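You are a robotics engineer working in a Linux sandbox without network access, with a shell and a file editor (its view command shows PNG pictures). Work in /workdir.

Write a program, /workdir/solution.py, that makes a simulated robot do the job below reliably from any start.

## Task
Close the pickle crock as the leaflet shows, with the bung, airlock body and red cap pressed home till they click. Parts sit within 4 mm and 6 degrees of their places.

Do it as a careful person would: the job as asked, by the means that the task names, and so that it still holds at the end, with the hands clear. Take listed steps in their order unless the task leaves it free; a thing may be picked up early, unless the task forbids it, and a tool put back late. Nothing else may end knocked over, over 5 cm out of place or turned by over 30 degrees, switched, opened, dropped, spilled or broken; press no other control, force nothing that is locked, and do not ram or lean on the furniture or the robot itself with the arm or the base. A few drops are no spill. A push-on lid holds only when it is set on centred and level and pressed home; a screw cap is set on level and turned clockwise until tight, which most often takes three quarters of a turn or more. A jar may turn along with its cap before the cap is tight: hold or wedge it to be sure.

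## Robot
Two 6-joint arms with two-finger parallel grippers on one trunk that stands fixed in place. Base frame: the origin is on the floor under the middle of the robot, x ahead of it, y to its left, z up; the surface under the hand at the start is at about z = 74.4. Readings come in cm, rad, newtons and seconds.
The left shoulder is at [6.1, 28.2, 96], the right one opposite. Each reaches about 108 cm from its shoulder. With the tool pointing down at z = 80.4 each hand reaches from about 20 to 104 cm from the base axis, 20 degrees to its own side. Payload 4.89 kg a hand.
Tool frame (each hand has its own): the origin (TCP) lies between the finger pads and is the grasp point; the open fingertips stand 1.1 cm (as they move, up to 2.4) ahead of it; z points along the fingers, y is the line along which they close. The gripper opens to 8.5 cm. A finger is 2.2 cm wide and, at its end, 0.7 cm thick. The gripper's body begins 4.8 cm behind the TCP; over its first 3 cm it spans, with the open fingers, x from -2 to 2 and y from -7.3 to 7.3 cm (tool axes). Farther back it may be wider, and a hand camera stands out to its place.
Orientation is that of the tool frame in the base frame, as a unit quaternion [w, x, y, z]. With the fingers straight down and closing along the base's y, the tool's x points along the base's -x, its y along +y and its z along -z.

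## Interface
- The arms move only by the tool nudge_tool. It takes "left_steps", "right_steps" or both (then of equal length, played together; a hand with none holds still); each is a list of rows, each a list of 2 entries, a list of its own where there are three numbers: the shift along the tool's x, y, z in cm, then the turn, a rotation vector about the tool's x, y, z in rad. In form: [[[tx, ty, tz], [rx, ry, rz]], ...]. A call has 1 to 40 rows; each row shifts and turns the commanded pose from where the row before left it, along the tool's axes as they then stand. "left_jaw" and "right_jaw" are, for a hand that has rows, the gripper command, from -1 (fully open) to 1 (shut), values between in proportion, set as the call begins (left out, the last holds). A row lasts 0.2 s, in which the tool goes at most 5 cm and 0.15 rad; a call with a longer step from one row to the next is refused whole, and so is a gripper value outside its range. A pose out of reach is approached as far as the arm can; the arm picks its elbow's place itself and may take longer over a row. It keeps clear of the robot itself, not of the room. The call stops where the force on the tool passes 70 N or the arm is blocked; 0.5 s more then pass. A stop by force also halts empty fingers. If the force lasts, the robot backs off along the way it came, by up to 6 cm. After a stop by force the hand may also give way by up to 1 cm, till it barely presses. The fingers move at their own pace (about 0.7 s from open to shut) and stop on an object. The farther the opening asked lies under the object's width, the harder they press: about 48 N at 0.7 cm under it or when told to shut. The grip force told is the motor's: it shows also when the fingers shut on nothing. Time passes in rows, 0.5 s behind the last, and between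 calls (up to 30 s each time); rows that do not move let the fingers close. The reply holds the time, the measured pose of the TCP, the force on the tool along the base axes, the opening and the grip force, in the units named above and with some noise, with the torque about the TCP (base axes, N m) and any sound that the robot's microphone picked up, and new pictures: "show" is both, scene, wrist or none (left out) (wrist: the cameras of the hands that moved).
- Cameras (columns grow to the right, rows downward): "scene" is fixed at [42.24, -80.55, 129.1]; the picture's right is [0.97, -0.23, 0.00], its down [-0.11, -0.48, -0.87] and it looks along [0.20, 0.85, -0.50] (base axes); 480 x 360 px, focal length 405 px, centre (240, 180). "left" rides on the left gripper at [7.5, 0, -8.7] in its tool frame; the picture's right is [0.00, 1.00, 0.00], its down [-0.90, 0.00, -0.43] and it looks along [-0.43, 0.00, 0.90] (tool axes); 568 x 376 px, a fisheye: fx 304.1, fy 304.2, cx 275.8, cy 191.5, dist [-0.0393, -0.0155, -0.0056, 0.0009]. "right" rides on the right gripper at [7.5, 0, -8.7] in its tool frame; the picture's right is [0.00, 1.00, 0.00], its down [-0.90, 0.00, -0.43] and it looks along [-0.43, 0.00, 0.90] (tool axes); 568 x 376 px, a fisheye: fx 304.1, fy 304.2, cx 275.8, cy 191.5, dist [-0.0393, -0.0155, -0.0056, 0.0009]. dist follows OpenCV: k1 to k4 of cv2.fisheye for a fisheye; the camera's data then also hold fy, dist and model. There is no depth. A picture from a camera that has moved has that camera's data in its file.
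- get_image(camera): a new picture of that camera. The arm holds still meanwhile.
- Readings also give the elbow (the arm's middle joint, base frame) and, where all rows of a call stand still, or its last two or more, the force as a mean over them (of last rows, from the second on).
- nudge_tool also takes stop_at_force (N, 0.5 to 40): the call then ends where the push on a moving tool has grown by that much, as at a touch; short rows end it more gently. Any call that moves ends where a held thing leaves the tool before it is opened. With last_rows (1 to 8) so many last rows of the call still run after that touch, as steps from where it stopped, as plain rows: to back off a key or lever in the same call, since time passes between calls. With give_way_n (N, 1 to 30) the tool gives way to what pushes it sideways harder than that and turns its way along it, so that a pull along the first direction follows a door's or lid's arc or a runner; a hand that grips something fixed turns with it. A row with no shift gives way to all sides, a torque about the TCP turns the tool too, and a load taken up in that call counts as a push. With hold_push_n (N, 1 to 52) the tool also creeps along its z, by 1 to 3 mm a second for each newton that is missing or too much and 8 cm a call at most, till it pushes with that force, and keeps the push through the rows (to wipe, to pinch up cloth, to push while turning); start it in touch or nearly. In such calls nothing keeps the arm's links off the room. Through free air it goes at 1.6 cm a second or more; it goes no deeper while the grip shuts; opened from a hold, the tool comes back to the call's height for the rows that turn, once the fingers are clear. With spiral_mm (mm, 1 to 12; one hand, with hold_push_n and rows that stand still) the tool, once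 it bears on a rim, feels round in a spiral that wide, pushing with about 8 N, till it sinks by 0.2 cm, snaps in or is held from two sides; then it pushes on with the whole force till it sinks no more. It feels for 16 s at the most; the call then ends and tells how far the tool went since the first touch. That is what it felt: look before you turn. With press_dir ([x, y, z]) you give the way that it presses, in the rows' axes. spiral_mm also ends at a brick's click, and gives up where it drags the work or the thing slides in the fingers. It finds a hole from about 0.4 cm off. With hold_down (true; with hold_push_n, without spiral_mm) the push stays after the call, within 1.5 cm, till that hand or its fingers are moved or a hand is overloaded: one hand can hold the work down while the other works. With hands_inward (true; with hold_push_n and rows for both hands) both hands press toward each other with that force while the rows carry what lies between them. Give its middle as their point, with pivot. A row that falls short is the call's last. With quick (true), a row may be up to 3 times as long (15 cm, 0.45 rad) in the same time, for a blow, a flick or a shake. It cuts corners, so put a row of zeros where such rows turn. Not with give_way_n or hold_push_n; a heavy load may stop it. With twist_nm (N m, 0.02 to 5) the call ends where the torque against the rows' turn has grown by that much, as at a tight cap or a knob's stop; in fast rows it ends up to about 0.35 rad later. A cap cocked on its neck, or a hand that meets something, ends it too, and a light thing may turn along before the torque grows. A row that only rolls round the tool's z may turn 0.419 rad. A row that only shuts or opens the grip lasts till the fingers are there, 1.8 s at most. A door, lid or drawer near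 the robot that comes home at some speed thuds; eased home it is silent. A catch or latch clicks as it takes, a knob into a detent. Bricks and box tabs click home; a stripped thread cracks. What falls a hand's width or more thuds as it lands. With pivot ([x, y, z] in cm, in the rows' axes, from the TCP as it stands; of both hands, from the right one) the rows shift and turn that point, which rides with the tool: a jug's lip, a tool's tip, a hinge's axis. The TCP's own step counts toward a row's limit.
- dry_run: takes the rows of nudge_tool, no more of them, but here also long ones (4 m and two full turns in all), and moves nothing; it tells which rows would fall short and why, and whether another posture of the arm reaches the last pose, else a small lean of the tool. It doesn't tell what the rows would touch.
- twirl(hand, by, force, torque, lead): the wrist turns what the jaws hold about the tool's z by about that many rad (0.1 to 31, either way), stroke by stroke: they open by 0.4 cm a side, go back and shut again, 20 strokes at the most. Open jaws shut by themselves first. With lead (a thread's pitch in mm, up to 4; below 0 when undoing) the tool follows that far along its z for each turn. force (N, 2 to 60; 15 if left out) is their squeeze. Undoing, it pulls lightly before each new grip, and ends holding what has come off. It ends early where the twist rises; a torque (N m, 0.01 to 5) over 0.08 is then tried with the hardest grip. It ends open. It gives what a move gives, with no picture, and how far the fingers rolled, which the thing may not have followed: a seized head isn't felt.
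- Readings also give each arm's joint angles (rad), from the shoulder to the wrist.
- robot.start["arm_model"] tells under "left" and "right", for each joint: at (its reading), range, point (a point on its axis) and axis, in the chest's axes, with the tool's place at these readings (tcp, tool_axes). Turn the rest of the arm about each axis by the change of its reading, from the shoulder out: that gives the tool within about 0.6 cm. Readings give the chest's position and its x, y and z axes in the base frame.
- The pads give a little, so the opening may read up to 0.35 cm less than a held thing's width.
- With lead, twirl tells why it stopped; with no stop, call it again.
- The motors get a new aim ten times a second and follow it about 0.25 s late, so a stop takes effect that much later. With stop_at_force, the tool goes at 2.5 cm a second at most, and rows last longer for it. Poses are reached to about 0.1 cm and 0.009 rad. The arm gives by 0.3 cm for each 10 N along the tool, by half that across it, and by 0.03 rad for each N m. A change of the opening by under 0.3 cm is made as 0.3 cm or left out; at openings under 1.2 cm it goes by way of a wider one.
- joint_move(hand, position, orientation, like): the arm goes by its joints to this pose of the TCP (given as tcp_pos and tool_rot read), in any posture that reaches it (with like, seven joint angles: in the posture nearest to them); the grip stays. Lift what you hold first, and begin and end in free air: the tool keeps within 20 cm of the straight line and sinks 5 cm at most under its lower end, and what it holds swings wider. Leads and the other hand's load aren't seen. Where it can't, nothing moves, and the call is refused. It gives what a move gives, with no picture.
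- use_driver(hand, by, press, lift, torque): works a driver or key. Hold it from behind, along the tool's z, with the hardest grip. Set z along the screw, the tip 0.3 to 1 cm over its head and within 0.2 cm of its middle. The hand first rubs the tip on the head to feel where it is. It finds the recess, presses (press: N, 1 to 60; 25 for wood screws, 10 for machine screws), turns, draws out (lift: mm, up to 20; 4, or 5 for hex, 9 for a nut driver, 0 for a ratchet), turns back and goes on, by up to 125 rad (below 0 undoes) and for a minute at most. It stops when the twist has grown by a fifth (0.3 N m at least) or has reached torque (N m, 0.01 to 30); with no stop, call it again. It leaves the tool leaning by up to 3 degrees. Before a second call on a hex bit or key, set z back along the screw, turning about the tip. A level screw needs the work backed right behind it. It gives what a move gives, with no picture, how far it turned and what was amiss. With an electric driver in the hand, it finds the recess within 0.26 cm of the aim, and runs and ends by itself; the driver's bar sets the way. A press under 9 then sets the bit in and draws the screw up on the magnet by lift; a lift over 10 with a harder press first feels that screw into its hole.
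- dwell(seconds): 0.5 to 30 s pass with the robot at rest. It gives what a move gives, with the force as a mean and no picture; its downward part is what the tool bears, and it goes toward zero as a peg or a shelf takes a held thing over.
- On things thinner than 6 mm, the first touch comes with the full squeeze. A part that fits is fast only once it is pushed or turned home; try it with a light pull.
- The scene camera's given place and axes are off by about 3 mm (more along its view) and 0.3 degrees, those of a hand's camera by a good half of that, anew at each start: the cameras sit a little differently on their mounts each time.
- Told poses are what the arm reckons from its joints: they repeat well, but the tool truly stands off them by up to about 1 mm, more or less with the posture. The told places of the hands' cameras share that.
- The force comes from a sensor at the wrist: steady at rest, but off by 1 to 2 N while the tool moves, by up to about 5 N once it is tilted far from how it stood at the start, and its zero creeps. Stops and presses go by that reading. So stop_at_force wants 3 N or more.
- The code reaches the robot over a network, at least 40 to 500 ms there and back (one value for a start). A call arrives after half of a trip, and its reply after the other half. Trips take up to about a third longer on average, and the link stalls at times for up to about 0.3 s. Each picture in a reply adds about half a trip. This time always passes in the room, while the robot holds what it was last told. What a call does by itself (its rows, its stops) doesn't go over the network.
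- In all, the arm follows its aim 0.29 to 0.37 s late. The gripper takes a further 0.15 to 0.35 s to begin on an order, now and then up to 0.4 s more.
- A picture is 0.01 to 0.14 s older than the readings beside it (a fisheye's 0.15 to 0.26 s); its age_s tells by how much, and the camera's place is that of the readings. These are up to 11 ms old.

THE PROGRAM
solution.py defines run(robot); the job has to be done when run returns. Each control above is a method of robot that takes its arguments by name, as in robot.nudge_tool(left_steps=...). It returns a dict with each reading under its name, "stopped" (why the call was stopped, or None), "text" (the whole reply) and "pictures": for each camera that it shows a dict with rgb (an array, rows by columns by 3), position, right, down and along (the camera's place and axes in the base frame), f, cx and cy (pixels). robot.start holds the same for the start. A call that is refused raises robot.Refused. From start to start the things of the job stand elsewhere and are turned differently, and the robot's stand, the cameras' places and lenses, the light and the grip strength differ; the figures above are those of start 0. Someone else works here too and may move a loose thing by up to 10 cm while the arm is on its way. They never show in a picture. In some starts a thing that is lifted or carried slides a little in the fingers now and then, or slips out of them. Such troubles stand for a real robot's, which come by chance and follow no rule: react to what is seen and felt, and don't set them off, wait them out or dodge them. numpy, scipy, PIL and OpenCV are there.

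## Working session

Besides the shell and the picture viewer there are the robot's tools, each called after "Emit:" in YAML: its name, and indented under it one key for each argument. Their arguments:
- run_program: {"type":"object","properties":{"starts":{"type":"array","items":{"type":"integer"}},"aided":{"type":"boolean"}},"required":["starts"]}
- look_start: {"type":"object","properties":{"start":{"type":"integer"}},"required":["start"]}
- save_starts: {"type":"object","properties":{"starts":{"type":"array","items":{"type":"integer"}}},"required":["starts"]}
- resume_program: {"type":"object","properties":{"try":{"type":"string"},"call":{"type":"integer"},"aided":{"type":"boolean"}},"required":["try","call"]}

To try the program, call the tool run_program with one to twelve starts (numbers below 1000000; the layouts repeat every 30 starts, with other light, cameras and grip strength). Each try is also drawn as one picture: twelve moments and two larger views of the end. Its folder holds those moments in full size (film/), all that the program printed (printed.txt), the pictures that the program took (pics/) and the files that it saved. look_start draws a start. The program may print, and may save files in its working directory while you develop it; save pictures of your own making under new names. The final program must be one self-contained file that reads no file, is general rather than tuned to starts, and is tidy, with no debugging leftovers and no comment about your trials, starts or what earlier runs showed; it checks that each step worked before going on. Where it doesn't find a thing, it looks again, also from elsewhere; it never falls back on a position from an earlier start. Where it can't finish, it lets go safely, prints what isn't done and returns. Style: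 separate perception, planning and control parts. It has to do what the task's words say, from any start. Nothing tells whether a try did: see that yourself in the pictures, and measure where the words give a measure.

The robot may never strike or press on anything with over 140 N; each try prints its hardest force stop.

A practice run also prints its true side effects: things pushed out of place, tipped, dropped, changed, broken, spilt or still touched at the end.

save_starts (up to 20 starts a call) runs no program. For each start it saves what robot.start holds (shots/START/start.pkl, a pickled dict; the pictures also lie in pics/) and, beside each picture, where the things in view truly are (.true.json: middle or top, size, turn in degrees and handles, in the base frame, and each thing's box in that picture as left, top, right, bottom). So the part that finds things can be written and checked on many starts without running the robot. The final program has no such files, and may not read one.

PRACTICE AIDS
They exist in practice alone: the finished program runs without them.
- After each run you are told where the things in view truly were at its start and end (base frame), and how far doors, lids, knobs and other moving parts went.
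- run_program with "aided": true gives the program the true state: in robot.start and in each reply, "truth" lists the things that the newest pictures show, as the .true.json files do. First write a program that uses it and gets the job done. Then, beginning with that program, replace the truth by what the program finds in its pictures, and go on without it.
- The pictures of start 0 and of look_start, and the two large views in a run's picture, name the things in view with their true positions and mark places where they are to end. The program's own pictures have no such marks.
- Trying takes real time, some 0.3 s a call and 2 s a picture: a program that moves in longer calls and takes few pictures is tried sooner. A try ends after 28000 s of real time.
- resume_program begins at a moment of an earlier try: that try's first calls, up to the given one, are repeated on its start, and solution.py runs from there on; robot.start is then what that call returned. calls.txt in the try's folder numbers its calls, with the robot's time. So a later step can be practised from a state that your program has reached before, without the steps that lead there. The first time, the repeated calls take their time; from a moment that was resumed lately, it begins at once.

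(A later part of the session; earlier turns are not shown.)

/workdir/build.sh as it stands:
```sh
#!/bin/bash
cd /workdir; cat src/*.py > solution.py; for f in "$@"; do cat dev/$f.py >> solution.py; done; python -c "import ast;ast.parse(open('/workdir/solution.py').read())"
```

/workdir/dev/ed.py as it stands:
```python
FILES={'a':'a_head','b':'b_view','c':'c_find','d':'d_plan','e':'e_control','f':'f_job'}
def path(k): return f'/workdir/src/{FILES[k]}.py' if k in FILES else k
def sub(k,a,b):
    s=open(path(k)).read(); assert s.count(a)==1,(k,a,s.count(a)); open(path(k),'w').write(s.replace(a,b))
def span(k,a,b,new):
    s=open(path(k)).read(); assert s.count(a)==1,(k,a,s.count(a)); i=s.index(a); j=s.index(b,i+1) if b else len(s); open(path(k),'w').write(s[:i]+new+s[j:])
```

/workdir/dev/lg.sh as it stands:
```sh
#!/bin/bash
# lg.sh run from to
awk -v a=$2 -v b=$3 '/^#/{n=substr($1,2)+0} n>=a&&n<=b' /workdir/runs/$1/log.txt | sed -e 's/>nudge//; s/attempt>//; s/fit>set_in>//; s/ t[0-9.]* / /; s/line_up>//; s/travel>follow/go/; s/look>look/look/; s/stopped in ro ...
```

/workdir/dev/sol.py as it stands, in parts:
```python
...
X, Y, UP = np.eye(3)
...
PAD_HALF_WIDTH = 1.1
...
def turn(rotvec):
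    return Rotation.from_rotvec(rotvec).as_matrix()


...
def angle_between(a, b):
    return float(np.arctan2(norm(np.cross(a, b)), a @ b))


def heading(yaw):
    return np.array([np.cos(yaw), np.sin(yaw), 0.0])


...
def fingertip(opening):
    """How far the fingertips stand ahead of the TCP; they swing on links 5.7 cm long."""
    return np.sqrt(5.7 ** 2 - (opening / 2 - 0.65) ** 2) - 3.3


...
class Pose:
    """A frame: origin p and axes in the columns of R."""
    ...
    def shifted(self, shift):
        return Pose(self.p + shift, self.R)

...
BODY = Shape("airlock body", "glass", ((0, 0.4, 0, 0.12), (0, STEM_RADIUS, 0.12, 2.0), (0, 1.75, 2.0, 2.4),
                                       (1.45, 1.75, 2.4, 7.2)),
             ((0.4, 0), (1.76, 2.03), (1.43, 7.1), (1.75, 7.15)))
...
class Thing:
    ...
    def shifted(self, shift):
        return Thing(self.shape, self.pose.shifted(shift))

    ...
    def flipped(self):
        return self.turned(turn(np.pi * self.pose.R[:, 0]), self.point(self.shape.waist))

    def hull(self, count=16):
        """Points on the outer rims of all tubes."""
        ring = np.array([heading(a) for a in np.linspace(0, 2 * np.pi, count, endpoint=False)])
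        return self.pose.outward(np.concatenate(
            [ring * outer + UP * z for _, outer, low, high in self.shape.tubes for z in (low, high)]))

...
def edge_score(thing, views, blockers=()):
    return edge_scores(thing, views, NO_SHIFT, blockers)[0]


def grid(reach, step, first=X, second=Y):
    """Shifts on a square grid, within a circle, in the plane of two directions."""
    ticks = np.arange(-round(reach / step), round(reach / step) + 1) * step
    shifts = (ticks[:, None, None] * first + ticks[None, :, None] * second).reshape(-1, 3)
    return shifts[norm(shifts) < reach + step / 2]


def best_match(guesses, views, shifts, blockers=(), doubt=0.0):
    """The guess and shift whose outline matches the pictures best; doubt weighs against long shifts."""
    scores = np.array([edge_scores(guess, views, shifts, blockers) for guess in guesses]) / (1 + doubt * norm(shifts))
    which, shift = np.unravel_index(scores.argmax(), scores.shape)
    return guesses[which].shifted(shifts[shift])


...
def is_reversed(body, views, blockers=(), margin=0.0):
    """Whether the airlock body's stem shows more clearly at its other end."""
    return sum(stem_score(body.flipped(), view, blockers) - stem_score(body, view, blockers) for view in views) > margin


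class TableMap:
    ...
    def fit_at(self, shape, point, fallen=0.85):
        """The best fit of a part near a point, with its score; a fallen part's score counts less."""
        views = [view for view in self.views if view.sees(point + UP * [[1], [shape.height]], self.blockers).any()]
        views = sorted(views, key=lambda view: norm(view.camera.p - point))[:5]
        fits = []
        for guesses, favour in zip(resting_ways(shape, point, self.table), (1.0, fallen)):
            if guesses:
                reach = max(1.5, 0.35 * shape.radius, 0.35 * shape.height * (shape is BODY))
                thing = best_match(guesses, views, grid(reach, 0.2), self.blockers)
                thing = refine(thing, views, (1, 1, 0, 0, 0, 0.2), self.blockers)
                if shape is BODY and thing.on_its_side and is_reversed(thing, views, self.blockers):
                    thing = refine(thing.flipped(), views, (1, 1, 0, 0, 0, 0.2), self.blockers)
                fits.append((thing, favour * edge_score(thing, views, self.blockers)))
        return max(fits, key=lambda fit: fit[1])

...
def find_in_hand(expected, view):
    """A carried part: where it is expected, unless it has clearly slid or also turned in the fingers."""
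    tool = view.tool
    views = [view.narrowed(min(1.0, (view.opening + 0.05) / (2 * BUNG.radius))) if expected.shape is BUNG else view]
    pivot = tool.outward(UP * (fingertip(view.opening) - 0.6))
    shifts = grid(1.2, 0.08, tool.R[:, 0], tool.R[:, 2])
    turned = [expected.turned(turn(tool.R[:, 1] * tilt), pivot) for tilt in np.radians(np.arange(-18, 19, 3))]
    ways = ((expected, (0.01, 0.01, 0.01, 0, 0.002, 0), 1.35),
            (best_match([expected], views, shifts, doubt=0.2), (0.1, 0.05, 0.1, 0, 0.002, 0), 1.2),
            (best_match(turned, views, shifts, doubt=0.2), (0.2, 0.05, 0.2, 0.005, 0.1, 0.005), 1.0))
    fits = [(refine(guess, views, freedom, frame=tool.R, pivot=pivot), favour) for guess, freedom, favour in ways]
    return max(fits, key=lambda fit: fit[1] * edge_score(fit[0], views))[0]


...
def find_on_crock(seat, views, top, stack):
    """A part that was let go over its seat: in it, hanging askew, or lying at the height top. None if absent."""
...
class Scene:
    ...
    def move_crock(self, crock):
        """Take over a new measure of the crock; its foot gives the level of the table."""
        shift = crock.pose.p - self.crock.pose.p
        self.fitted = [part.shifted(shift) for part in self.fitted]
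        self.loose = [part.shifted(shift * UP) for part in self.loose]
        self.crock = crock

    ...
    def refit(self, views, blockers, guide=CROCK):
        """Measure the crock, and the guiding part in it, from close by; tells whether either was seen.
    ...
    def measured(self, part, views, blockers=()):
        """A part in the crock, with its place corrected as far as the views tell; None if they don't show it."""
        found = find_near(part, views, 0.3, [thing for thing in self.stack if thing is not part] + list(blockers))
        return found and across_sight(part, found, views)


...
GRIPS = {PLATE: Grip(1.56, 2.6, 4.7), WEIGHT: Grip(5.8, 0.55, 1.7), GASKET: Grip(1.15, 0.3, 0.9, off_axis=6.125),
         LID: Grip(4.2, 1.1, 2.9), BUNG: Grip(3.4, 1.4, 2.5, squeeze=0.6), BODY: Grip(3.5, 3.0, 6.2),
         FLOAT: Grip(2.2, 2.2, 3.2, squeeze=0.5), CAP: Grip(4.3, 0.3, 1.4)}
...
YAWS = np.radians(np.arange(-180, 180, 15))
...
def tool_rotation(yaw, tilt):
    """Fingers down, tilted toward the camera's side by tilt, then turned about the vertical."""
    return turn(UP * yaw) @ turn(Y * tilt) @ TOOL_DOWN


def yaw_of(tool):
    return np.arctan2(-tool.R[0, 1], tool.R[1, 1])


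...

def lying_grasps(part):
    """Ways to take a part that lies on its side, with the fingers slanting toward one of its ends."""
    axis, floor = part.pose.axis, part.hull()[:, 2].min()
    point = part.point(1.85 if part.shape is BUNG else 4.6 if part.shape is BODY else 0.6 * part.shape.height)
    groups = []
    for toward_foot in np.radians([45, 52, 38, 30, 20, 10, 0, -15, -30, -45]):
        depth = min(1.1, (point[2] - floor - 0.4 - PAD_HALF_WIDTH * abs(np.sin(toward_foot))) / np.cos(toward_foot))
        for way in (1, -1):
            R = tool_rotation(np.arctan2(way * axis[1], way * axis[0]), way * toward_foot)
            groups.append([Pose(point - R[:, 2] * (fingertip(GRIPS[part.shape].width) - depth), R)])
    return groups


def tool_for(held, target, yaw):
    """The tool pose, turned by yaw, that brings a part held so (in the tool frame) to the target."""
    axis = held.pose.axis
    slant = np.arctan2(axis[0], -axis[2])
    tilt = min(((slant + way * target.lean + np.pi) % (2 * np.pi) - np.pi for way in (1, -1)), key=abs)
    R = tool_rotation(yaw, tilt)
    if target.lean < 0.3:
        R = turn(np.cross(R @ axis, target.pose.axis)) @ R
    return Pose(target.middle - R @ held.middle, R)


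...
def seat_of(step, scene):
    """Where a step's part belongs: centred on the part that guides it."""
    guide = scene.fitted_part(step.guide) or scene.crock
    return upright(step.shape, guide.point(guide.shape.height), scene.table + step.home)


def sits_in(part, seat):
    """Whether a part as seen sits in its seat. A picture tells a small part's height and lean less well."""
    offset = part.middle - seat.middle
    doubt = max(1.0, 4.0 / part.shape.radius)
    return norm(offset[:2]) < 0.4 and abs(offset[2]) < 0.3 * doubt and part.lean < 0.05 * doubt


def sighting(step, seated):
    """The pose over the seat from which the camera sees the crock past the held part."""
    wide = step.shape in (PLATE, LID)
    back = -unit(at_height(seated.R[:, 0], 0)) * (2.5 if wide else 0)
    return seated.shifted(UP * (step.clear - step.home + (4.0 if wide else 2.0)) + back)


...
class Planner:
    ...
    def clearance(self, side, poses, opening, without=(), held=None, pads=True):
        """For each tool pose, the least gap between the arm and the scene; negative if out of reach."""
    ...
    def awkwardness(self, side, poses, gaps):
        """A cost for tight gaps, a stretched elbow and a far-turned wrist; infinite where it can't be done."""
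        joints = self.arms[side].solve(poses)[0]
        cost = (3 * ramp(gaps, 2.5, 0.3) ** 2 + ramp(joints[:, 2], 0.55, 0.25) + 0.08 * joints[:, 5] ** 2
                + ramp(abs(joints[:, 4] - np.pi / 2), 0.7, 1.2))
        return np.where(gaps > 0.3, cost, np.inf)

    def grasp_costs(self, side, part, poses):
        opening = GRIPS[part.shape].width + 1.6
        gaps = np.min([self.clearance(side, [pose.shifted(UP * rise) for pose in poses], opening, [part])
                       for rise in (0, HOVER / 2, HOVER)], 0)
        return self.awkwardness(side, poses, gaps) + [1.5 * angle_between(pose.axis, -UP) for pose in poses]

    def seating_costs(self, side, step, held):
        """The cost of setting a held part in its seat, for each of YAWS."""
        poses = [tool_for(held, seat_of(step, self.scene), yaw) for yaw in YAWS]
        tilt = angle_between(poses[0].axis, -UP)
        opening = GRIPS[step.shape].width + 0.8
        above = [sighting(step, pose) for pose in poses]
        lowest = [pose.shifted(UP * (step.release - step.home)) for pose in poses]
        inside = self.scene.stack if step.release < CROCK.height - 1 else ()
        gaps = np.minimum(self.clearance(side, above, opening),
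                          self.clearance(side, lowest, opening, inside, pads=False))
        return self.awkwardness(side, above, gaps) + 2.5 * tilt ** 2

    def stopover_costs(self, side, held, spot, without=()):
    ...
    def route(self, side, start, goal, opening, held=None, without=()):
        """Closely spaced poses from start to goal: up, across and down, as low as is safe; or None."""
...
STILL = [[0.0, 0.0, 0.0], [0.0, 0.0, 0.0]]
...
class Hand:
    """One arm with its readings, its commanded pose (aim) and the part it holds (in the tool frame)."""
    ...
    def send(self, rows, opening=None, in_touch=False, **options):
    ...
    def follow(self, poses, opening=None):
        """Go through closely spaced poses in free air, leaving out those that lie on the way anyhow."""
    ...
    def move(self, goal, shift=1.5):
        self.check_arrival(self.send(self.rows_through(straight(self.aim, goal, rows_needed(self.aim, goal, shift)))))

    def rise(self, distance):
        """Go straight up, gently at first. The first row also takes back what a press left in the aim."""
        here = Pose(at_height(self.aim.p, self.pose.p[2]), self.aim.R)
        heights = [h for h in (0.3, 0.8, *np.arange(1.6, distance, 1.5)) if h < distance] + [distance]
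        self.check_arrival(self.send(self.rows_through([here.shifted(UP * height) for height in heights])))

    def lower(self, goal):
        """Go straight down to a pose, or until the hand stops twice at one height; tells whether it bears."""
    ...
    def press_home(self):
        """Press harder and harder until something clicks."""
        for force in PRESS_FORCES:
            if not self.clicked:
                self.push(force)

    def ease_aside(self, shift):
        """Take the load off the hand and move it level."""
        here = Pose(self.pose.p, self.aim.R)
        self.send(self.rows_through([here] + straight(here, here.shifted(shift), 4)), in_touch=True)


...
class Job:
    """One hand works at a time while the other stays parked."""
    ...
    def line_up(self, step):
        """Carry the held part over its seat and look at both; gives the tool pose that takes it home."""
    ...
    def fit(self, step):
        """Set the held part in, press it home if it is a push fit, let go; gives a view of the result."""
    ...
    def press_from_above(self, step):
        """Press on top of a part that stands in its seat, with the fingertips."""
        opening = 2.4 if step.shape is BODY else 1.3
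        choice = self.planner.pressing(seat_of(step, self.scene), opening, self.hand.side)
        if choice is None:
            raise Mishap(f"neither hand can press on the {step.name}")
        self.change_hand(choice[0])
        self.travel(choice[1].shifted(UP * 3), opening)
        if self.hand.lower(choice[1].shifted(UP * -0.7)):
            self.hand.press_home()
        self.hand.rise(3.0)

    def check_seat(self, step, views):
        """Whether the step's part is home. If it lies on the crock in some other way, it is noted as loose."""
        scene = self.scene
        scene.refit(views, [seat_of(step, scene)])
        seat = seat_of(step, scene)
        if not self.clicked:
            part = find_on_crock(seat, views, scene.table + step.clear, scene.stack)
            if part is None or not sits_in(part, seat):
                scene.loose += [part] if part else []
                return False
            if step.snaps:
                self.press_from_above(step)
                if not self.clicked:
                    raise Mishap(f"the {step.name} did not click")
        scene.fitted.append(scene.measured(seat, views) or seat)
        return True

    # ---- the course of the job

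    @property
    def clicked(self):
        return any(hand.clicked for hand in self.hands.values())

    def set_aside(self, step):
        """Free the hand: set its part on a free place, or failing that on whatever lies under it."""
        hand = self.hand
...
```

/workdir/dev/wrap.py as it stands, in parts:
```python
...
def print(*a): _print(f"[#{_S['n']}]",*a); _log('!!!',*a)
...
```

```bash
cd /workdir/runs && for d in 00[89]* 01*; do [ -f $d/log.txt ] && grep -B1 -h "slipped out" $d/log.txt | grep -v '^--' | paste - - | sed -e "s/^/$d /" -e 's/attempt>//; s/>nudge//; s/stopped in row/row/; s/the held thing left.*!!!/LEFT/; s/Looking again: the//; s/slipped out.*//; s/ F \[[^]]*\]//' | cut -c1-190; done; echo; for d in 01[2-4]*; do echo -n "$d: "; grep -h '!!!' $d/log.txt | sed 's/!!! Looking again: //' | cut -c1-50 | sort | uniq -c | tr -s ' ' | tr '\n' ';' | cut -c1-200; echo; done | grep -v '^$'
```

```text
009_start0 #39 t102.7 l pick>rise n6  [44.39, 37.66, 82.33] w 4.97 0.1  row 6 (left hand): LEFT  weight 
009_start0 #84 t216.0 r pick>rise n6  [80.61, -10.3, 83.21] w 3.17 0.0  row 6 (right hand): LEFT  lid 
009_start4 #11 t37.4 l pick>rise n6  [58.95, 7.47, 84.02] w 0.68 0.0  row 6 (left hand): LEFT  brine plate 
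010_start0 #134 t324.9 r fit>set_in>line_up>travel>follow n15  [63.74, 4.42, 104.32] w 1.51 0.0 thud, thud row 15 (right hand): LEFT  float 
010_start4 #11 t35.6 l pick>rise n6  [58.94, 7.43, 83.97] w 0.68 0.0  row 6 (left hand): LEFT  brine plate 
010_start4 #70 t190.1 l fit>set_in>line_up>travel>follow n11  [83.86, 4.8, 95.93] w 0.2 0.1 thud row 6 (left hand): LEFT  gasket 
012_start10 #107 t283.8 r fit>set_in>line_up>travel>follow n12  [72.26, -4.54, 99.3] w 2.81 0.1 thud row 6 (right hand): LEFT  bung 
012_start7 #56 t131.5 l pick>rise n6  [81.23, 48.64, 81.84] w 0.29 0.1  row 6 (left hand): LEFT  gasket 
012_start8 #58 t153.7 l pick>rise n6  [84.97, 17.68, 81.93] w 0.25 0.1  row 6 (left hand): LEFT  gasket 
013_start19 #58 t162.0 l pick>rise n6  [52.3, 17.3, 81.21] w 4.88 0.2  row 6 (left hand): LEFT  weight 
013_start19 #104 t289.2 l pick>rise n6  [75.19, 35.16, 79.76] w 4.92 0.0  row 5 (left hand): LEFT  weight 
013_start22 #114 t271.9 r fit>set_in>line_up>travel>follow n10  [67.15, -1.18, 97.18] w 2.72 0.0 thud, thud row 7 (right hand): LEFT  bung 
014_start22 #43 t105.0 l pick>rise n6  [84.09, 52.57, 82.56] w 4.76 0.1  row 6 (left hand): LEFT  weight 
014_start22 #60 t154.9 l fit>set_in>line_up>travel>follow n17  [84.09, 52.5, 94.27] w 4.91 0.1  row 4 (left hand): LEFT  weight 
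014_start29 #28 t70.4 l fit>set_in>line_up>travel>follow n12  [59.37, 14.23, 95.46] w 4.9 0.0 thud row 4 (left hand): LEFT  weight 
014_start29 #80 t194.0 l pick>rise n6  [79.55, 17.92, 82.32] w 0.31 0.1  row 6 (left hand): LEFT  gasket 
014_start4 #43 t111.5 l pick>rise n6  [89.72, 14.99, 81.31] w 4.64 0.1  row 6 (left hand): LEFT  weight 

012_start10:  1 !!! The crock is closed.; 1 the bung slipped out of the fingers.;
012_start11:  1 !!! The crock is closed.;
012_start12:  1 !!! The crock is closed.;
012_start2:  1 !!! The crock is closed.;
012_start3:  1 !!! The crock is closed.;
012_start5:  1 !!! Not done: gasket, lid, bung, airlock body, flo; 14 neither hand can take the gasket where it lies.;
012_start6:  1 !!! The crock is closed.;
012_start7:  1 !!! The crock is closed.; 1 the gasket slipped out of the fingers.;
012_start8:  1 !!! The crock is closed.; 1 the gasket slipped out of the fingers.;
012_start9:  1 !!! The crock is closed.;
013_start14:  1 !!! The crock is closed.; 1 the brine plate is no longer where it was seen.;
013_start15:  1 !!! Not done: brine plate, first weight, second we; 13 the brine plate is not to be seen.; 1 the left hand did not get where it was sent (fell ;
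013_start16:  1 !!! The crock is closed.; 1 the fingers met something on their way to the gask; 1 the gasket could not be lined up with its seat.;
013_start17:  1 !!! The crock is closed.;
013_start18:  1 !!! The crock is closed.;
013_start19:  1 !!! Not done: first weight, second weight, gasket,; 1 the brine plate could not be lined up with its sea; 12 the first weight could not be lined up with its se; 2 the weight slipped out of the fing
013_start20:  1 !!! The crock is closed.;
013_start21:  1 !!! The crock is closed.;
013_start22:  1 !!! Not done: bung, airlock body, float, red cap.; 2 the bung is no longer where it was seen.; 10 the bung is not to be seen.; 1 the bung slipped out of the fingers.; 1 the weight is no longer wher
013_start23:  1 !!! The crock is closed.;
013_start25:  1 !!! The crock is closed.;
013_start5:  1 !!! The crock is closed.; 1 the airlock body could not be lined up with its se; 1 the gasket is no longer where it was seen.; 12 the red cap is not to be seen.; 1 the right hand did not get where i
014_start1:  1 !!! The crock is closed.;
014_start15:  1 !!! The crock is closed.;
014_start16:  1 !!! The crock is closed.; 1 the fingers did not get hold of the bung.;
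014_start19:  1 !!! The crock is closed.;
014_start22:  1 !!! Not done: airlock body, float, red cap.; 3 neither hand can take the airlock body where it li; 1 the airlock body did not click.; 10 the left hand did not get where it was sent (stopp; 2 the we
014_start26:  1 !!! The crock is closed.;
014_start28:  1 !!! The crock is closed.;
014_start29:  1 !!! The crock is closed.; 1 the gasket slipped out of the fingers.; 1 the weight slipped out of the fingers.;
014_start4:  1 !!! The crock is closed.; 1 the weight slipped out of the fingers.;
014_start5:  1 !!! The crock is closed.;
```

```bash
cd /workdir/dev && cat > /tmp/p.py <<'E'
from ed import *
sub('c','''    return max(fits, key=lambda fit: fit[1] * edge_score(fit[0], views))[0]
''','''    part = max(fits, key=lambda fit: fit[1] * edge_score(fit[0], views))[0]
    return part.flipped() if part.shape is BODY and is_reversed(part, views, margin=0.14) else part
''')
sub('c','''                reach = max(1.5, 0.35 * shape.radius, 0.35 * shape.height * (shape is BODY))
                thing = best_match(guesses, views, grid(reach, 0.2), self.blockers)
''','''                thing = best_match(guesses, views, shifts, self.blockers)
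''')
sub('c','''        fits = []
        for guesses, favour in zip(''','''        shifts = grid(2.4 if shape is BODY else max(1.5, 0.35 * shape.radius), 0.2)
        fits = []
        for guesses, favour in zip(''')
sub('d','''        return self.awkwardness(side, above, gaps) + 2.5 * tilt ** 2
''','''        return self.awkwardness(side, above, gaps) + (2.5 * tilt ** 2 if tilt < step.most_tilt + 0.4 else np.inf)
''')
span('d','def lying_grasps','def tool_for','''def lying_grasps(part):
    """Ways to take a part that lies on its side: the fingers slant toward one of its ends, or also aside."""
    shape, axis = part.shape, part.pose.axis
    width = GRIPS[shape].width
    point = part.point(max(shape.waist, 0.6 * shape.height))
    room = point[2] - part.hull()[:, 2].min() - 0.4
    groups = []
    for toward_foot in np.radians([45, 52, 38, 30, 20, 10, 0, -15, -30, -45]):
        for way in (1, -1):
            groups.append([])
            for aside in (0, 0.2, -0.2, 0.4, -0.4):
                drop = PAD_HALF_WIDTH * abs(np.sin(toward_foot)) + (width / 2 + 0.7) * abs(np.sin(aside))
                depth = min(1.1, (room - drop) / np.cos(toward_foot))
                R = turn(axis * aside) @ tool_rotation(np.arctan2(way * axis[1], way * axis[0]), way * toward_foot)
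                if depth > 0.2 or not aside:
                    groups[-1].append(Pose(point - R[:, 2] * (fingertip(width) - depth), R))
    return groups


''')
sub('d','''        return self.awkwardness(side, poses, gaps) + [1.5 * angle_between(pose.axis, -UP) for pose in poses]
''','''        slants = [1.5 * angle_between(pose.axis, -UP) + 8 * abs(pose.R[2, 1]) for pose in poses]
        return self.awkwardness(side, poses, gaps) + slants
''')
span('f','''        if self.hand.lower(choice[1]''','    # ---- the course','''        if self.hand.lower(choice[1].shifted(UP * -0.7)):
            self.hand.press_home()
            self.hand.ease_aside(np.zeros(3), opening + 1.0)
        self.hand.rise(3.0)

    def check_seat(self, step, views):
        """Whether the step's part is home. If it lies on the crock in some other way, it is noted as loose."""
        scene = self.scene
        scene.refit(views, [seat_of(step, scene)])
        seat = seat_of(step, scene)
        part = seat if self.clicked else find_on_crock(seat, views, scene.table + step.clear, scene.stack)
        if part is None:
            return False
        if step.snaps and not self.clicked and sits_in(part, seat):
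            self.press_from_above(step)
        home = self.clicked if step.snaps else sits_in(part, seat)
        if home:
            scene.fitted.append(scene.measured(seat, views) or seat)
        else:
            scene.loose.append(part)
        return home

''')
sub('e','''    def ease_aside(self, shift):''','''    def ease_aside(self, shift, opening=None):''')
sub('e','''here.shifted(shift), 4)), in_touch=True)''','''here.shifted(shift), 4)), opening, in_touch=True)''')
sub('f','''        return any(hand.clicked for hand in self.hands.values())''','''        return self.steps[0].snaps and any(hand.clicked for hand in self.hands.values())''')
E
PYTHONPATH=. python /tmp/p.py
cat > inject.py <<'E'


# ---------------- dev fault injection (never part of the final file) ----------------
_F={'plan':None}
def _fault(job,kind):
    if _F['plan'] is None:
        _F['rng']=rng=np.random.default_rng(int(job.robot.start['pictures']['scene']['rgb'].sum())+SALT)
        _F['plan']={k:rng.choice(v) for k,v in FAULTS.items()}
    k=job.steps[0].name.split()[-1] if job.steps[0].name.split()[-1] in FAULTS else job.steps[0].name
    if _F['plan'].get(k)==kind:
        del _F['plan'][k]; print('INJECT',kind,k); return True
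_travel=Job.travel
def _t(self,goal,opening=None):
    h=self.hand
    if h.held and _fault(self,'drop'):
        P=self.planner.route(h.side,h.aim,goal,h.opening,h.held)
        h.follow(P[:max(2,int(len(P)*_F['rng'].uniform(.3,1.05)))]); h.send([STILL],h.opening+1.5)
    if h.held and _fault(self,'crock'):
        self.scene.move_crock(self.scene.crock.shifted(heading(_F['rng'].uniform(0,7))*_F['rng'].uniform(2,10)))
        step=self.steps[0]; goal=sighting(step,tool_for(h.held,seat_of(step,self.scene),yaw_of(goal)))
    if h.held and _fault(self,'flip'):
        for yaw in _F['rng'].permutation(YAWS):
            p=Pose(h.aim.p+UP*5,tool_rotation(yaw,_F['rng'].choice([-1,1])*_F['rng'].uniform(1.5,1.9)))
            if self.planner.clearance(h.side,[p],6)[0]>1 and self.planner.route(h.side,h.aim,p,6,h.held):
                _travel(self,p); h.send([STILL],h.opening+1.5)
    _travel(self,goal,opening)
Job.travel=_t
_setin=Job.set_in
def _si(self,step):
    h=self.hand
    if _fault(self,'askew'):
        s=self.line_up(step).shifted(heading(_F['rng'].uniform(0,7))*_F['rng'].uniform(.5,1.2))
        h.move(s.shifted(UP*(step.clear-step.home+1.5))); h.lower(s); h.send([STILL],h.opening+1.0,in_touch=True)
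    return _setin(self,step)
Job.set_in=_si
_ph=Hand.press_home
def _p(self):
    if not (self.held and _fault(_S['job'],'nopress')): _ph(self)
Hand.press_home=_p
E
cat > f1.py <<'E'
SALT=0
FAULTS={'bung':['nopress'],'body':['nopress'],'cap':['nopress'],'gasket':['askew','none'],'lid':['askew','none']}
E
cd .. && ./build.sh wrap inject f1
```

```text
(no output)
```

Emit:
run_program:
  starts: [22,30,31,33]
  aided: true

```text
start 22: the program ran to its end; ended at 457 s after 207 calls; force stops 0; side effects: none; picture: runs/015_start22/film.png
truly, at the start (base frame, cm): pickle crock middle [64.1, 12.2, 81.9], turned -99.0 degrees; brine plate middle [52.5, 28.2, 77.1], turned 100.0 degrees; crock weight middle [84.1, 52.6, 75.5], turned -25.0 degrees; crock weight middle [71.6, 49.9, 75.5], turned 76.0 degrees; crock gasket middle [82.9, 35.4, 75.1], turned 1.0 degrees; crock lid middle [91.4, 13.2, 76.1], turned -64.0 degrees; airlock float middle [69.9, 27.5, 76.2], turned -107.0 degrees; rubber bung middle [96.2, -2.0, 75.9], turned -2.0 degrees; airlock body middle [79.1, 3.6, 76.4], turned -172.0 degrees; airlock cap middle [55.1, -6.9, 75.3], turned -18.0 degrees; airlock holder middle [83.6, -4.9, 75.8], turned -77.0 degrees
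truly, at the end (base frame, cm): pickle crock middle [64.1, 12.2, 81.9], turned -99.0 degrees; crock gasket middle [64.0, 12.0, 88.1], turned -14.0 degrees; crock lid middle [64.2, 12.1, 90.0], turned -63.0 degrees; airlock float middle [64.3, 12.1, 95.5], turned -134.0 degrees; rubber bung middle [64.2, 12.1, 91.5], turned -7.0 degrees; airlock body middle [64.3, 12.1, 94.3], turned -137.0 degrees; airlock cap middle [64.3, 12.1, 97.8], turned -3.0 degrees
[#7] Looking again: the brine plate is no longer where it was seen.
[#123] INJECT nopress bung
[#152] INJECT nopress body
[#195] INJECT nopress cap
[#207] The crock is closed.

start 30: the program ran to its end; ended at 431 s after 206 calls; force stops 0; side effects: none; picture: runs/015_start30/film.png
truly, at the start (base frame, cm): pickle crock middle [63.6, 4.4, 82.2], turned 102.0 degrees; brine plate middle [66.0, 39.9, 77.4], turned -27.0 degrees; crock weight middle [46.6, 9.5, 75.7], turned -165.0 degrees; crock weight middle [44.4, 37.7, 75.7], turned 55.0 degrees; crock gasket middle [77.9, 25.5, 75.3], turned -81.0 degrees; crock lid middle [80.6, -10.4, 76.3], turned 19.0 degrees; airlock float middle [91.5, -20.3, 76.5], turned 44.0 degrees; rubber bung middle [76.2, 2.9, 76.1], turned 62.0 degrees; airlock body middle [52.7, -16.5, 76.6], turned -142.0 degrees; airlock cap middle [64.7, -33.0, 75.6], turned 16.0 degrees; airlock holder middle [77.9, -25.9, 76.1], turned -79.0 degrees
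truly, at the end (base frame, cm): pickle crock middle [63.6, 4.4, 82.2], turned 102.0 degrees; brine plate middle [63.7, 4.5, 84.9], turned -57.0 degrees; crock weight middle [63.7, 4.5, 83.7], turned -150.0 degrees; crock weight middle [63.7, 4.6, 85.4], turned 25.0 degrees; crock gasket middle [63.6, 4.3, 88.3], turned -82.0 degrees; crock lid middle [63.7, 4.5, 90.2], turned 35.0 degrees; airlock float middle [63.8, 4.5, 95.8], turned 74.0 degrees; rubber bung middle [63.7, 4.5, 91.7], turned 60.0 degrees; airlock body middle [63.7, 4.5, 94.6], turned -136.0 degrees; airlock cap middle [63.7, 4.5, 98.0], turned 46.0 degrees
[#59] INJECT askew gasket
[#65] Looking again: the gasket slipped out of the fingers.
[#127] INJECT nopress bung
[#156] INJECT nopress body
[#195] INJECT nopress cap
[#206] The crock is closed.

start 31: the program ran to its end; ended at 477 s after 193 calls; force stops 0; side effects: none; picture: runs/015_start31/film.png
truly, at the start (base frame, cm): pickle crock middle [82.8, 29.0, 81.2], turned -90.0 degrees; brine plate middle [59.7, 16.4, 76.4], turned 105.0 degrees; crock weight middle [66.3, 63.6, 74.8], turned 137.0 degrees; crock weight middle [48.3, 38.7, 74.8], turned -89.0 degrees; crock gasket middle [74.1, 48.8, 74.4], turned -75.0 degrees; crock lid middle [94.6, 12.2, 75.4], turned -70.0 degrees; airlock float middle [80.4, 5.4, 75.5], turned 178.0 degrees; rubber bung middle [95.1, 39.8, 75.2], turned -57.0 degrees; airlock body middle [72.4, 11.3, 75.7], turned -127.0 degrees; airlock cap middle [68.3, -11.1, 74.6], turned -180.0 degrees
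truly, at the end (base frame, cm): pickle crock middle [82.8, 28.9, 81.2], turned -89.0 degrees; crock gasket middle [82.7, 28.8, 87.4], turned -143.0 degrees; crock lid middle [82.9, 29.0, 89.3], turned -54.0 degrees; airlock float middle [83.0, 29.0, 94.9], turned -171.0 degrees; rubber bung middle [82.9, 29.0, 90.8], turned -42.0 degrees; airlock body middle [82.9, 29.0, 93.7], turned -166.0 degrees; airlock cap middle [82.9, 29.0, 97.1], turned -150.0 degrees
[#59] INJECT askew gasket
[#65] Looking again: the gasket slipped out of the fingers.
[#113] INJECT nopress bung
[#142] INJECT nopress body
[#182] INJECT nopress cap
[#193] The crock is closed.

start 33: the program ran to its end; ended at 601 s after 233 calls; force stops 0; side effects: none; picture: runs/015_start33/film.png
truly, at the start (base frame, cm): pickle crock middle [67.9, 0.3, 81.6], turned 163.0 degrees; brine plate middle [64.5, 21.0, 76.8], turned -135.0 degrees; crock weight middle [64.3, 35.4, 75.1], turned -16.0 degrees; crock weight middle [87.8, 39.3, 75.1], turned -133.0 degrees; crock gasket middle [84.6, 21.9, 74.7], turned 110.0 degrees; crock lid middle [90.6, -15.7, 75.7], turned -169.0 degrees; airlock float middle [54.0, -25.7, 75.9], turned -63.0 degrees; rubber bung middle [90.1, -27.1, 75.5], turned 69.0 degrees; airlock body middle [87.0, 3.9, 76.0], turned -160.0 degrees; airlock cap middle [51.3, -9.8, 75.0], turned 6.0 degrees; airlock holder middle [80.5, -28.8, 75.5], turned -88.0 degrees
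truly, at the end (base frame, cm): pickle crock middle [67.9, 0.3, 81.6], turned 163.0 degrees; crock lid middle [67.9, 0.3, 89.6], turned -95.0 degrees; airlock float middle [67.9, 0.3, 95.2], turned -35.0 degrees; rubber bung middle [67.9, 0.3, 91.1], turned 113.0 degrees; airlock body middle [67.9, 0.3, 94.0], turned 131.0 degrees; airlock cap middle [67.9, 0.3, 97.4], turned 20.0 degrees
[#59] INJECT askew gasket
[#65] Looking again: the gasket slipped out of the fingers.
[#92] INJECT askew lid
[#98] Looking again: the lid slipped out of the fingers.
[#130] INJECT nopress bung
[#134] Looking again: the bung does not sit right.
[#164] Looking again: the airlock body is no longer where it was seen.
[#188] INJECT nopress body
[#228] INJECT nopress cap
[#233] The crock is closed.
```

```bash
cd /workdir/dev && ./lg.sh 015_start33 128 166 170 | grep -v "near crock"; grep -h on_crock ../runs/015*/log.txt | grep -E "bung|body|cap" | cut -c1-170
```

```text
#128 r fit>_si>set_in>lower n4 [67.82, 0.3, 95.31] F [-0.2, 0.3, 0.1] w 3.35 39.2 foot[ 0.08 -0.04 17.41]
#129 r fit>_si>set_in>lower n7 [67.74, 0.28, 94.34] F [0.1, 0.9, -0.3] w 3.35 39.2 TOUCH5 foot[-0.01 -0.09 16.44]
#130 r fit>_si>set_in>lower n5 [67.74, 0.28, 94.34] F [-0.1, 0.9, 0.0] w 3.35 39.6 TOUCH3 foot[-0.01 -0.09 16.44]
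!!! INJECT nopress bung
#131 r fit>let_go n2 [67.74, 0.28, 94.34] F [-0.5, 0.7, -0.1] w 4.32 0.0 
#132 r fit>rise n5 [67.73, 0.29, 98.22] F [-0.1, 0.8, -0.4] w 4.32 0.1 
#133 r fit>follow n1 [67.77, 0.28, 98.21] F [-0.4, 0.4, 0.0] w 8.52 0.1 
#134 r fit>look n2 [67.77, 0.29, 98.21] F [-0.4, 0.4, 0.1] w 8.52 0.1 
 on_crock bung@[68.14 0.51 91.11] lean1 ERR[ 0.34 0.31 -0.89] tt0 off[0.38 0.23 0.09] sc0.45 col0.96
!!! Looking again: the bung does not sit right.
#135 r again>look_at>_t>go n2 [67.73, 0.27, 105.07] F [-0.3, 0.8, -0.5] w 8.52 0.1 
#136 r again>look_at>look n2 [67.73, 0.28, 105.05] F [-0.3, 0.9, -0.4] w 8.52 0.1 
#137 r again>look_at>_t>go n14 [67.71, 0.27, 105.04] F [0.1, 0.4, -0.5] w 8.52 0.1 
#138 r again>look_at>look n2 [67.71, 0.27, 105.05] F [0.2, 0.3, -0.5] w 8.52 0.0 
 on_crock bung@[67.68 0.25 91.96] lean0 ERR[-0.12 0.05 -0.04] tt0 off[-0.04 -0.07 0.93] sc0.51 col0.98
#139 r pick>_t>go n12 [67.74, 0.15, 99.86] F [-0.3, 0.6, -0.3] w 5.04 0.0 
#140 r pick>look n2 [67.7, 0.16, 99.87] F [-0.3, 1.0, -0.1] w 5.04 0.0 
 near bung@[67.7 0.23 91.96] lean0 ERR[-0.1 0.03 -0.04] tt0 moved[ 0.02 -0.02 0. ] sc0.56
#141 r pick>move n1 [67.69, 0.19, 98.44] F [0.2, 0.4, 0.3] w 5.04 0.2 
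#142 r pick>lower n12 [67.71, 0.2, 94.4] F [0.2, 0.8, 0.0] w 5.04 0.1 
#143 r pick>take n2 [67.71, 0.21, 94.44] F [0.0, 0.4, 0.4] w 3.35 44.2 
#144 r pick>rise n6 [67.69, 0.21, 100.02] F [0.0, 0.2, -1.2] w 3.35 43.8 foot[-0.03 -0.2 22.11]
#145 r fit>_si>set_in>_t>go n3 [67.68, 0.29, 96.79] F [-0.4, 0.3, -0.6] w 3.35 43.3 foot[-0. -0.12 18.88]
#146 r fit>_si>set_in>look n2 [67.68, 0.27, 96.74] F [0.2, 0.4, -0.5] w 3.35 44.2 foot[-0.01 -0.14 18.83]
 in_hand bung@[67.86 0.35 94.09] lean0 ERR[ 0.06 0.15 -0.21] tt1 moved[-0.18 -0.01 0.17] sc0.44
 near lid@[67.76 0.24 89.52] lean0 ERR[-0.04 0.04 -0.08] tt0 moved[-0.01 -0.01 0. ] sc0.46
#147 r fit>_si>set_in>move n1 [67.62, 0.07, 96.59] F [-0.1, 1.0, -0.3] w 3.35 43.8 foot[ 0.03 -0.19 18.51]
#148 r fit>_si>set_in>lower n4 [67.63, 0.1, 95.49] F [-0.2, 0.1, 0.7] w 3.35 43.9 foot[ 0.05 -0.16 17.41]
#149 r fit>_si>set_in>lower n7 [67.56, 0.18, 94.42] F [1.1, 1.3, -0.9] w 3.35 44.0 TOUCH6 foot[-0.05 -0.03 16.34]
#150 r fit>_si>set_in>lower n4 [67.57, 0.18, 94.4] F [0.5, 0.6, 0.5] w 3.35 43.8 TOUCH3 foot[-0.04 -0.03 16.32]
#151 r fit>_p>press_home>push n2 [67.57, 0.18, 94.4] F [0.2, 0.2, 0.4] w 3.35 58.2 foot[-0.04 -0.03 16.32]
#152 r fit>_p>press_home>push n8 {'hold_push_n': 15.0} [67.67, 0.24, 94.19] F [1.1, 0.5, 15.0] w 3.35 58.2 foot[ 0.09 0.03 16.12]
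#153 r fit>_p>press_home>push n8 {'hold_push_n': 28.0} [67.65, 0.23, 94.02] F [-1.2, -0.1, 26.2] w 3.35 58.5 foot[ 0.08 0.04 15.95]
#154 r fit>_p>press_home>push n8 {'hold_push_n': 40.0} [67.69, 0.25, 93.43] F [-3.9, -1.8, 37.9] w 3.35 57.6 snap foot[ 0.14 0.05 15.36]
#155 r fit>let_go n2 [67.76, 0.25, 93.42] F [-0.1, 0.4, 0.2] w 4.32 0.1 
#156 r fit>rise n6 [67.57, 0.18, 98.41] F [-0.4, 0.3, -0.5] w 4.32 0.1 
#157 r fit>follow n1 [67.55, 0.17, 98.37] F [-0.1, 0.2, 0.4] w 8.52 0.1 
#158 r fit>look n2 [67.55, 0.17, 98.38] F [-0.1, 0.1, 0.3] w 8.52 0.1 
 near bung@[67.85 0.32 91.02] lean0 ERR[-0.05 0.12 -0.08] tt0 moved[0.09 0.03 0. ] sc0.54
#159 r inspect>look_at>_t>go n10 [86.16, 2.77, 85.25] F [0.2, -0.1, 0.3] w 8.52 0.0 
#160 r inspect>look_at>look n2 [86.17, 2.77, 85.28] F [0.4, 0.0, 0.1] w 8.52 0.1 
#161 r inspect>look_at>_t>go n14 [85.79, 4.49, 85.3] F [-0.4, 0.6, -0.3] w 8.52 0.0 
#162 r inspect>look_at>look n2 [85.8, 4.47, 85.29] F [-0.4, 0.9, -0.5] w 8.52 0.1 
#163 r pick>_t>go n11 [87.4, 1.68, 82.97] F [0.0, -0.1, -0.4] w 5.12 0.0 
#164 r pick>look n2 [87.39, 1.68, 82.94] F [0.3, 0.4, -0.7] w 5.12 0.1 
 near None expected airlock body@[86.9 3.96 75.92] lean90 ERR[ 4.6 6.76 -0.08] tt90
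!!! Looking again: the airlock body is no longer where it was seen.
#165 r again>park>_t>go n23 [35.0, -38.95, 109.97] F [-0.5, 0.6, -0.1] w 5.12 0.1 
#166 l again>survey>move_together n11 [72.07, 38.89, 107.98] F [-0.4, -0.3, -0.4] w 8.52 0.0 
    find_on_crock bung@[64.33 12.31 91.51] lean1 ERR[ 0.33  0.11 -0.49] truetilt1 off[0.28 0.2  0.09] sc0.51 col0.96
    find_on_crock airlock body@[64.38 12.23 94.33] lean6 ERR[ 0.18  0.03 -0.17] truetilt0 off[-0.04 -0.15  0.06] sc0.39 col0.96
    find_on_crock red cap@[64.28 12.09 97.79] lean1 ERR[-0.02 -0.01 -0.11] truetilt0 off[0.04 0.02 0.07] sc0.42 col0.97
    find_on_crock bung@[63.98  4.56 91.8 ] lean1 ERR[ 0.38  0.26 -0.7 ] truetilt0 off[0.3  0.2  0.06] sc0.35 col0.96
    find_on_crock airlock body@[63.77  4.48 94.67] lean1 ERR[ 0.07 -0.02 -0.03] truetilt0 off[-0.04  0.03  0.08] sc0.48 col0.96
    find_on_crock red cap@[63.72  4.4  98.14] lean0 ERR[-0.08 -0.1   0.04] truetilt0 off[-0.01 -0.02  0.1 ] sc0.37 col0.80
    find_on_crock bung@[83.01 28.83 90.88] lean1 ERR[ 0.41  0.03 -0.72] truetilt0 off[ 0.31 -0.05  0.12] sc0.44 col0.96
    find_on_crock airlock body@[82.89 28.96 93.65] lean7 ERR[-0.01 -0.04 -0.15] truetilt0 off[-0.08  0.05  0.04] sc0.33 col0.96
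    find_on_crock red cap@[82.86 28.96 97.11] lean1 ERR[-0.04 -0.04 -0.09] truetilt0 off[-0.03 -0.    0.05] sc0.42 col0.80
    find_on_crock bung@[68.14  0.51 91.11] lean1 ERR[ 0.34  0.31 -0.89] truetilt0 off[0.38 0.23 0.09] sc0.45 col0.96
    find_on_crock bung@[67.68  0.25 91.96] lean0 ERR[-0.12  0.05 -0.04] truetilt0 off[-0.04 -0.07  0.93] sc0.51 col0.98
    find_on_crock airlock body@[68.17  0.46 93.99] lean1 ERR[ 0.27  0.16 -0.11] truetilt0 off[0.25 0.14 0.12] sc0.47 col0.96
```

```bash
cd /workdir/dev && cat > f1.py <<'E'
SALT=0
FAULTS={'plate':['crock','askew'],'weight':['askew','drop'],'lid':['crock','drop'],'bung':['drop'],'body':['drop'],'float':['drop'],'cap':['drop']}
E
cd .. && ./build.sh wrap inject f1
```

```text
(no output)
```

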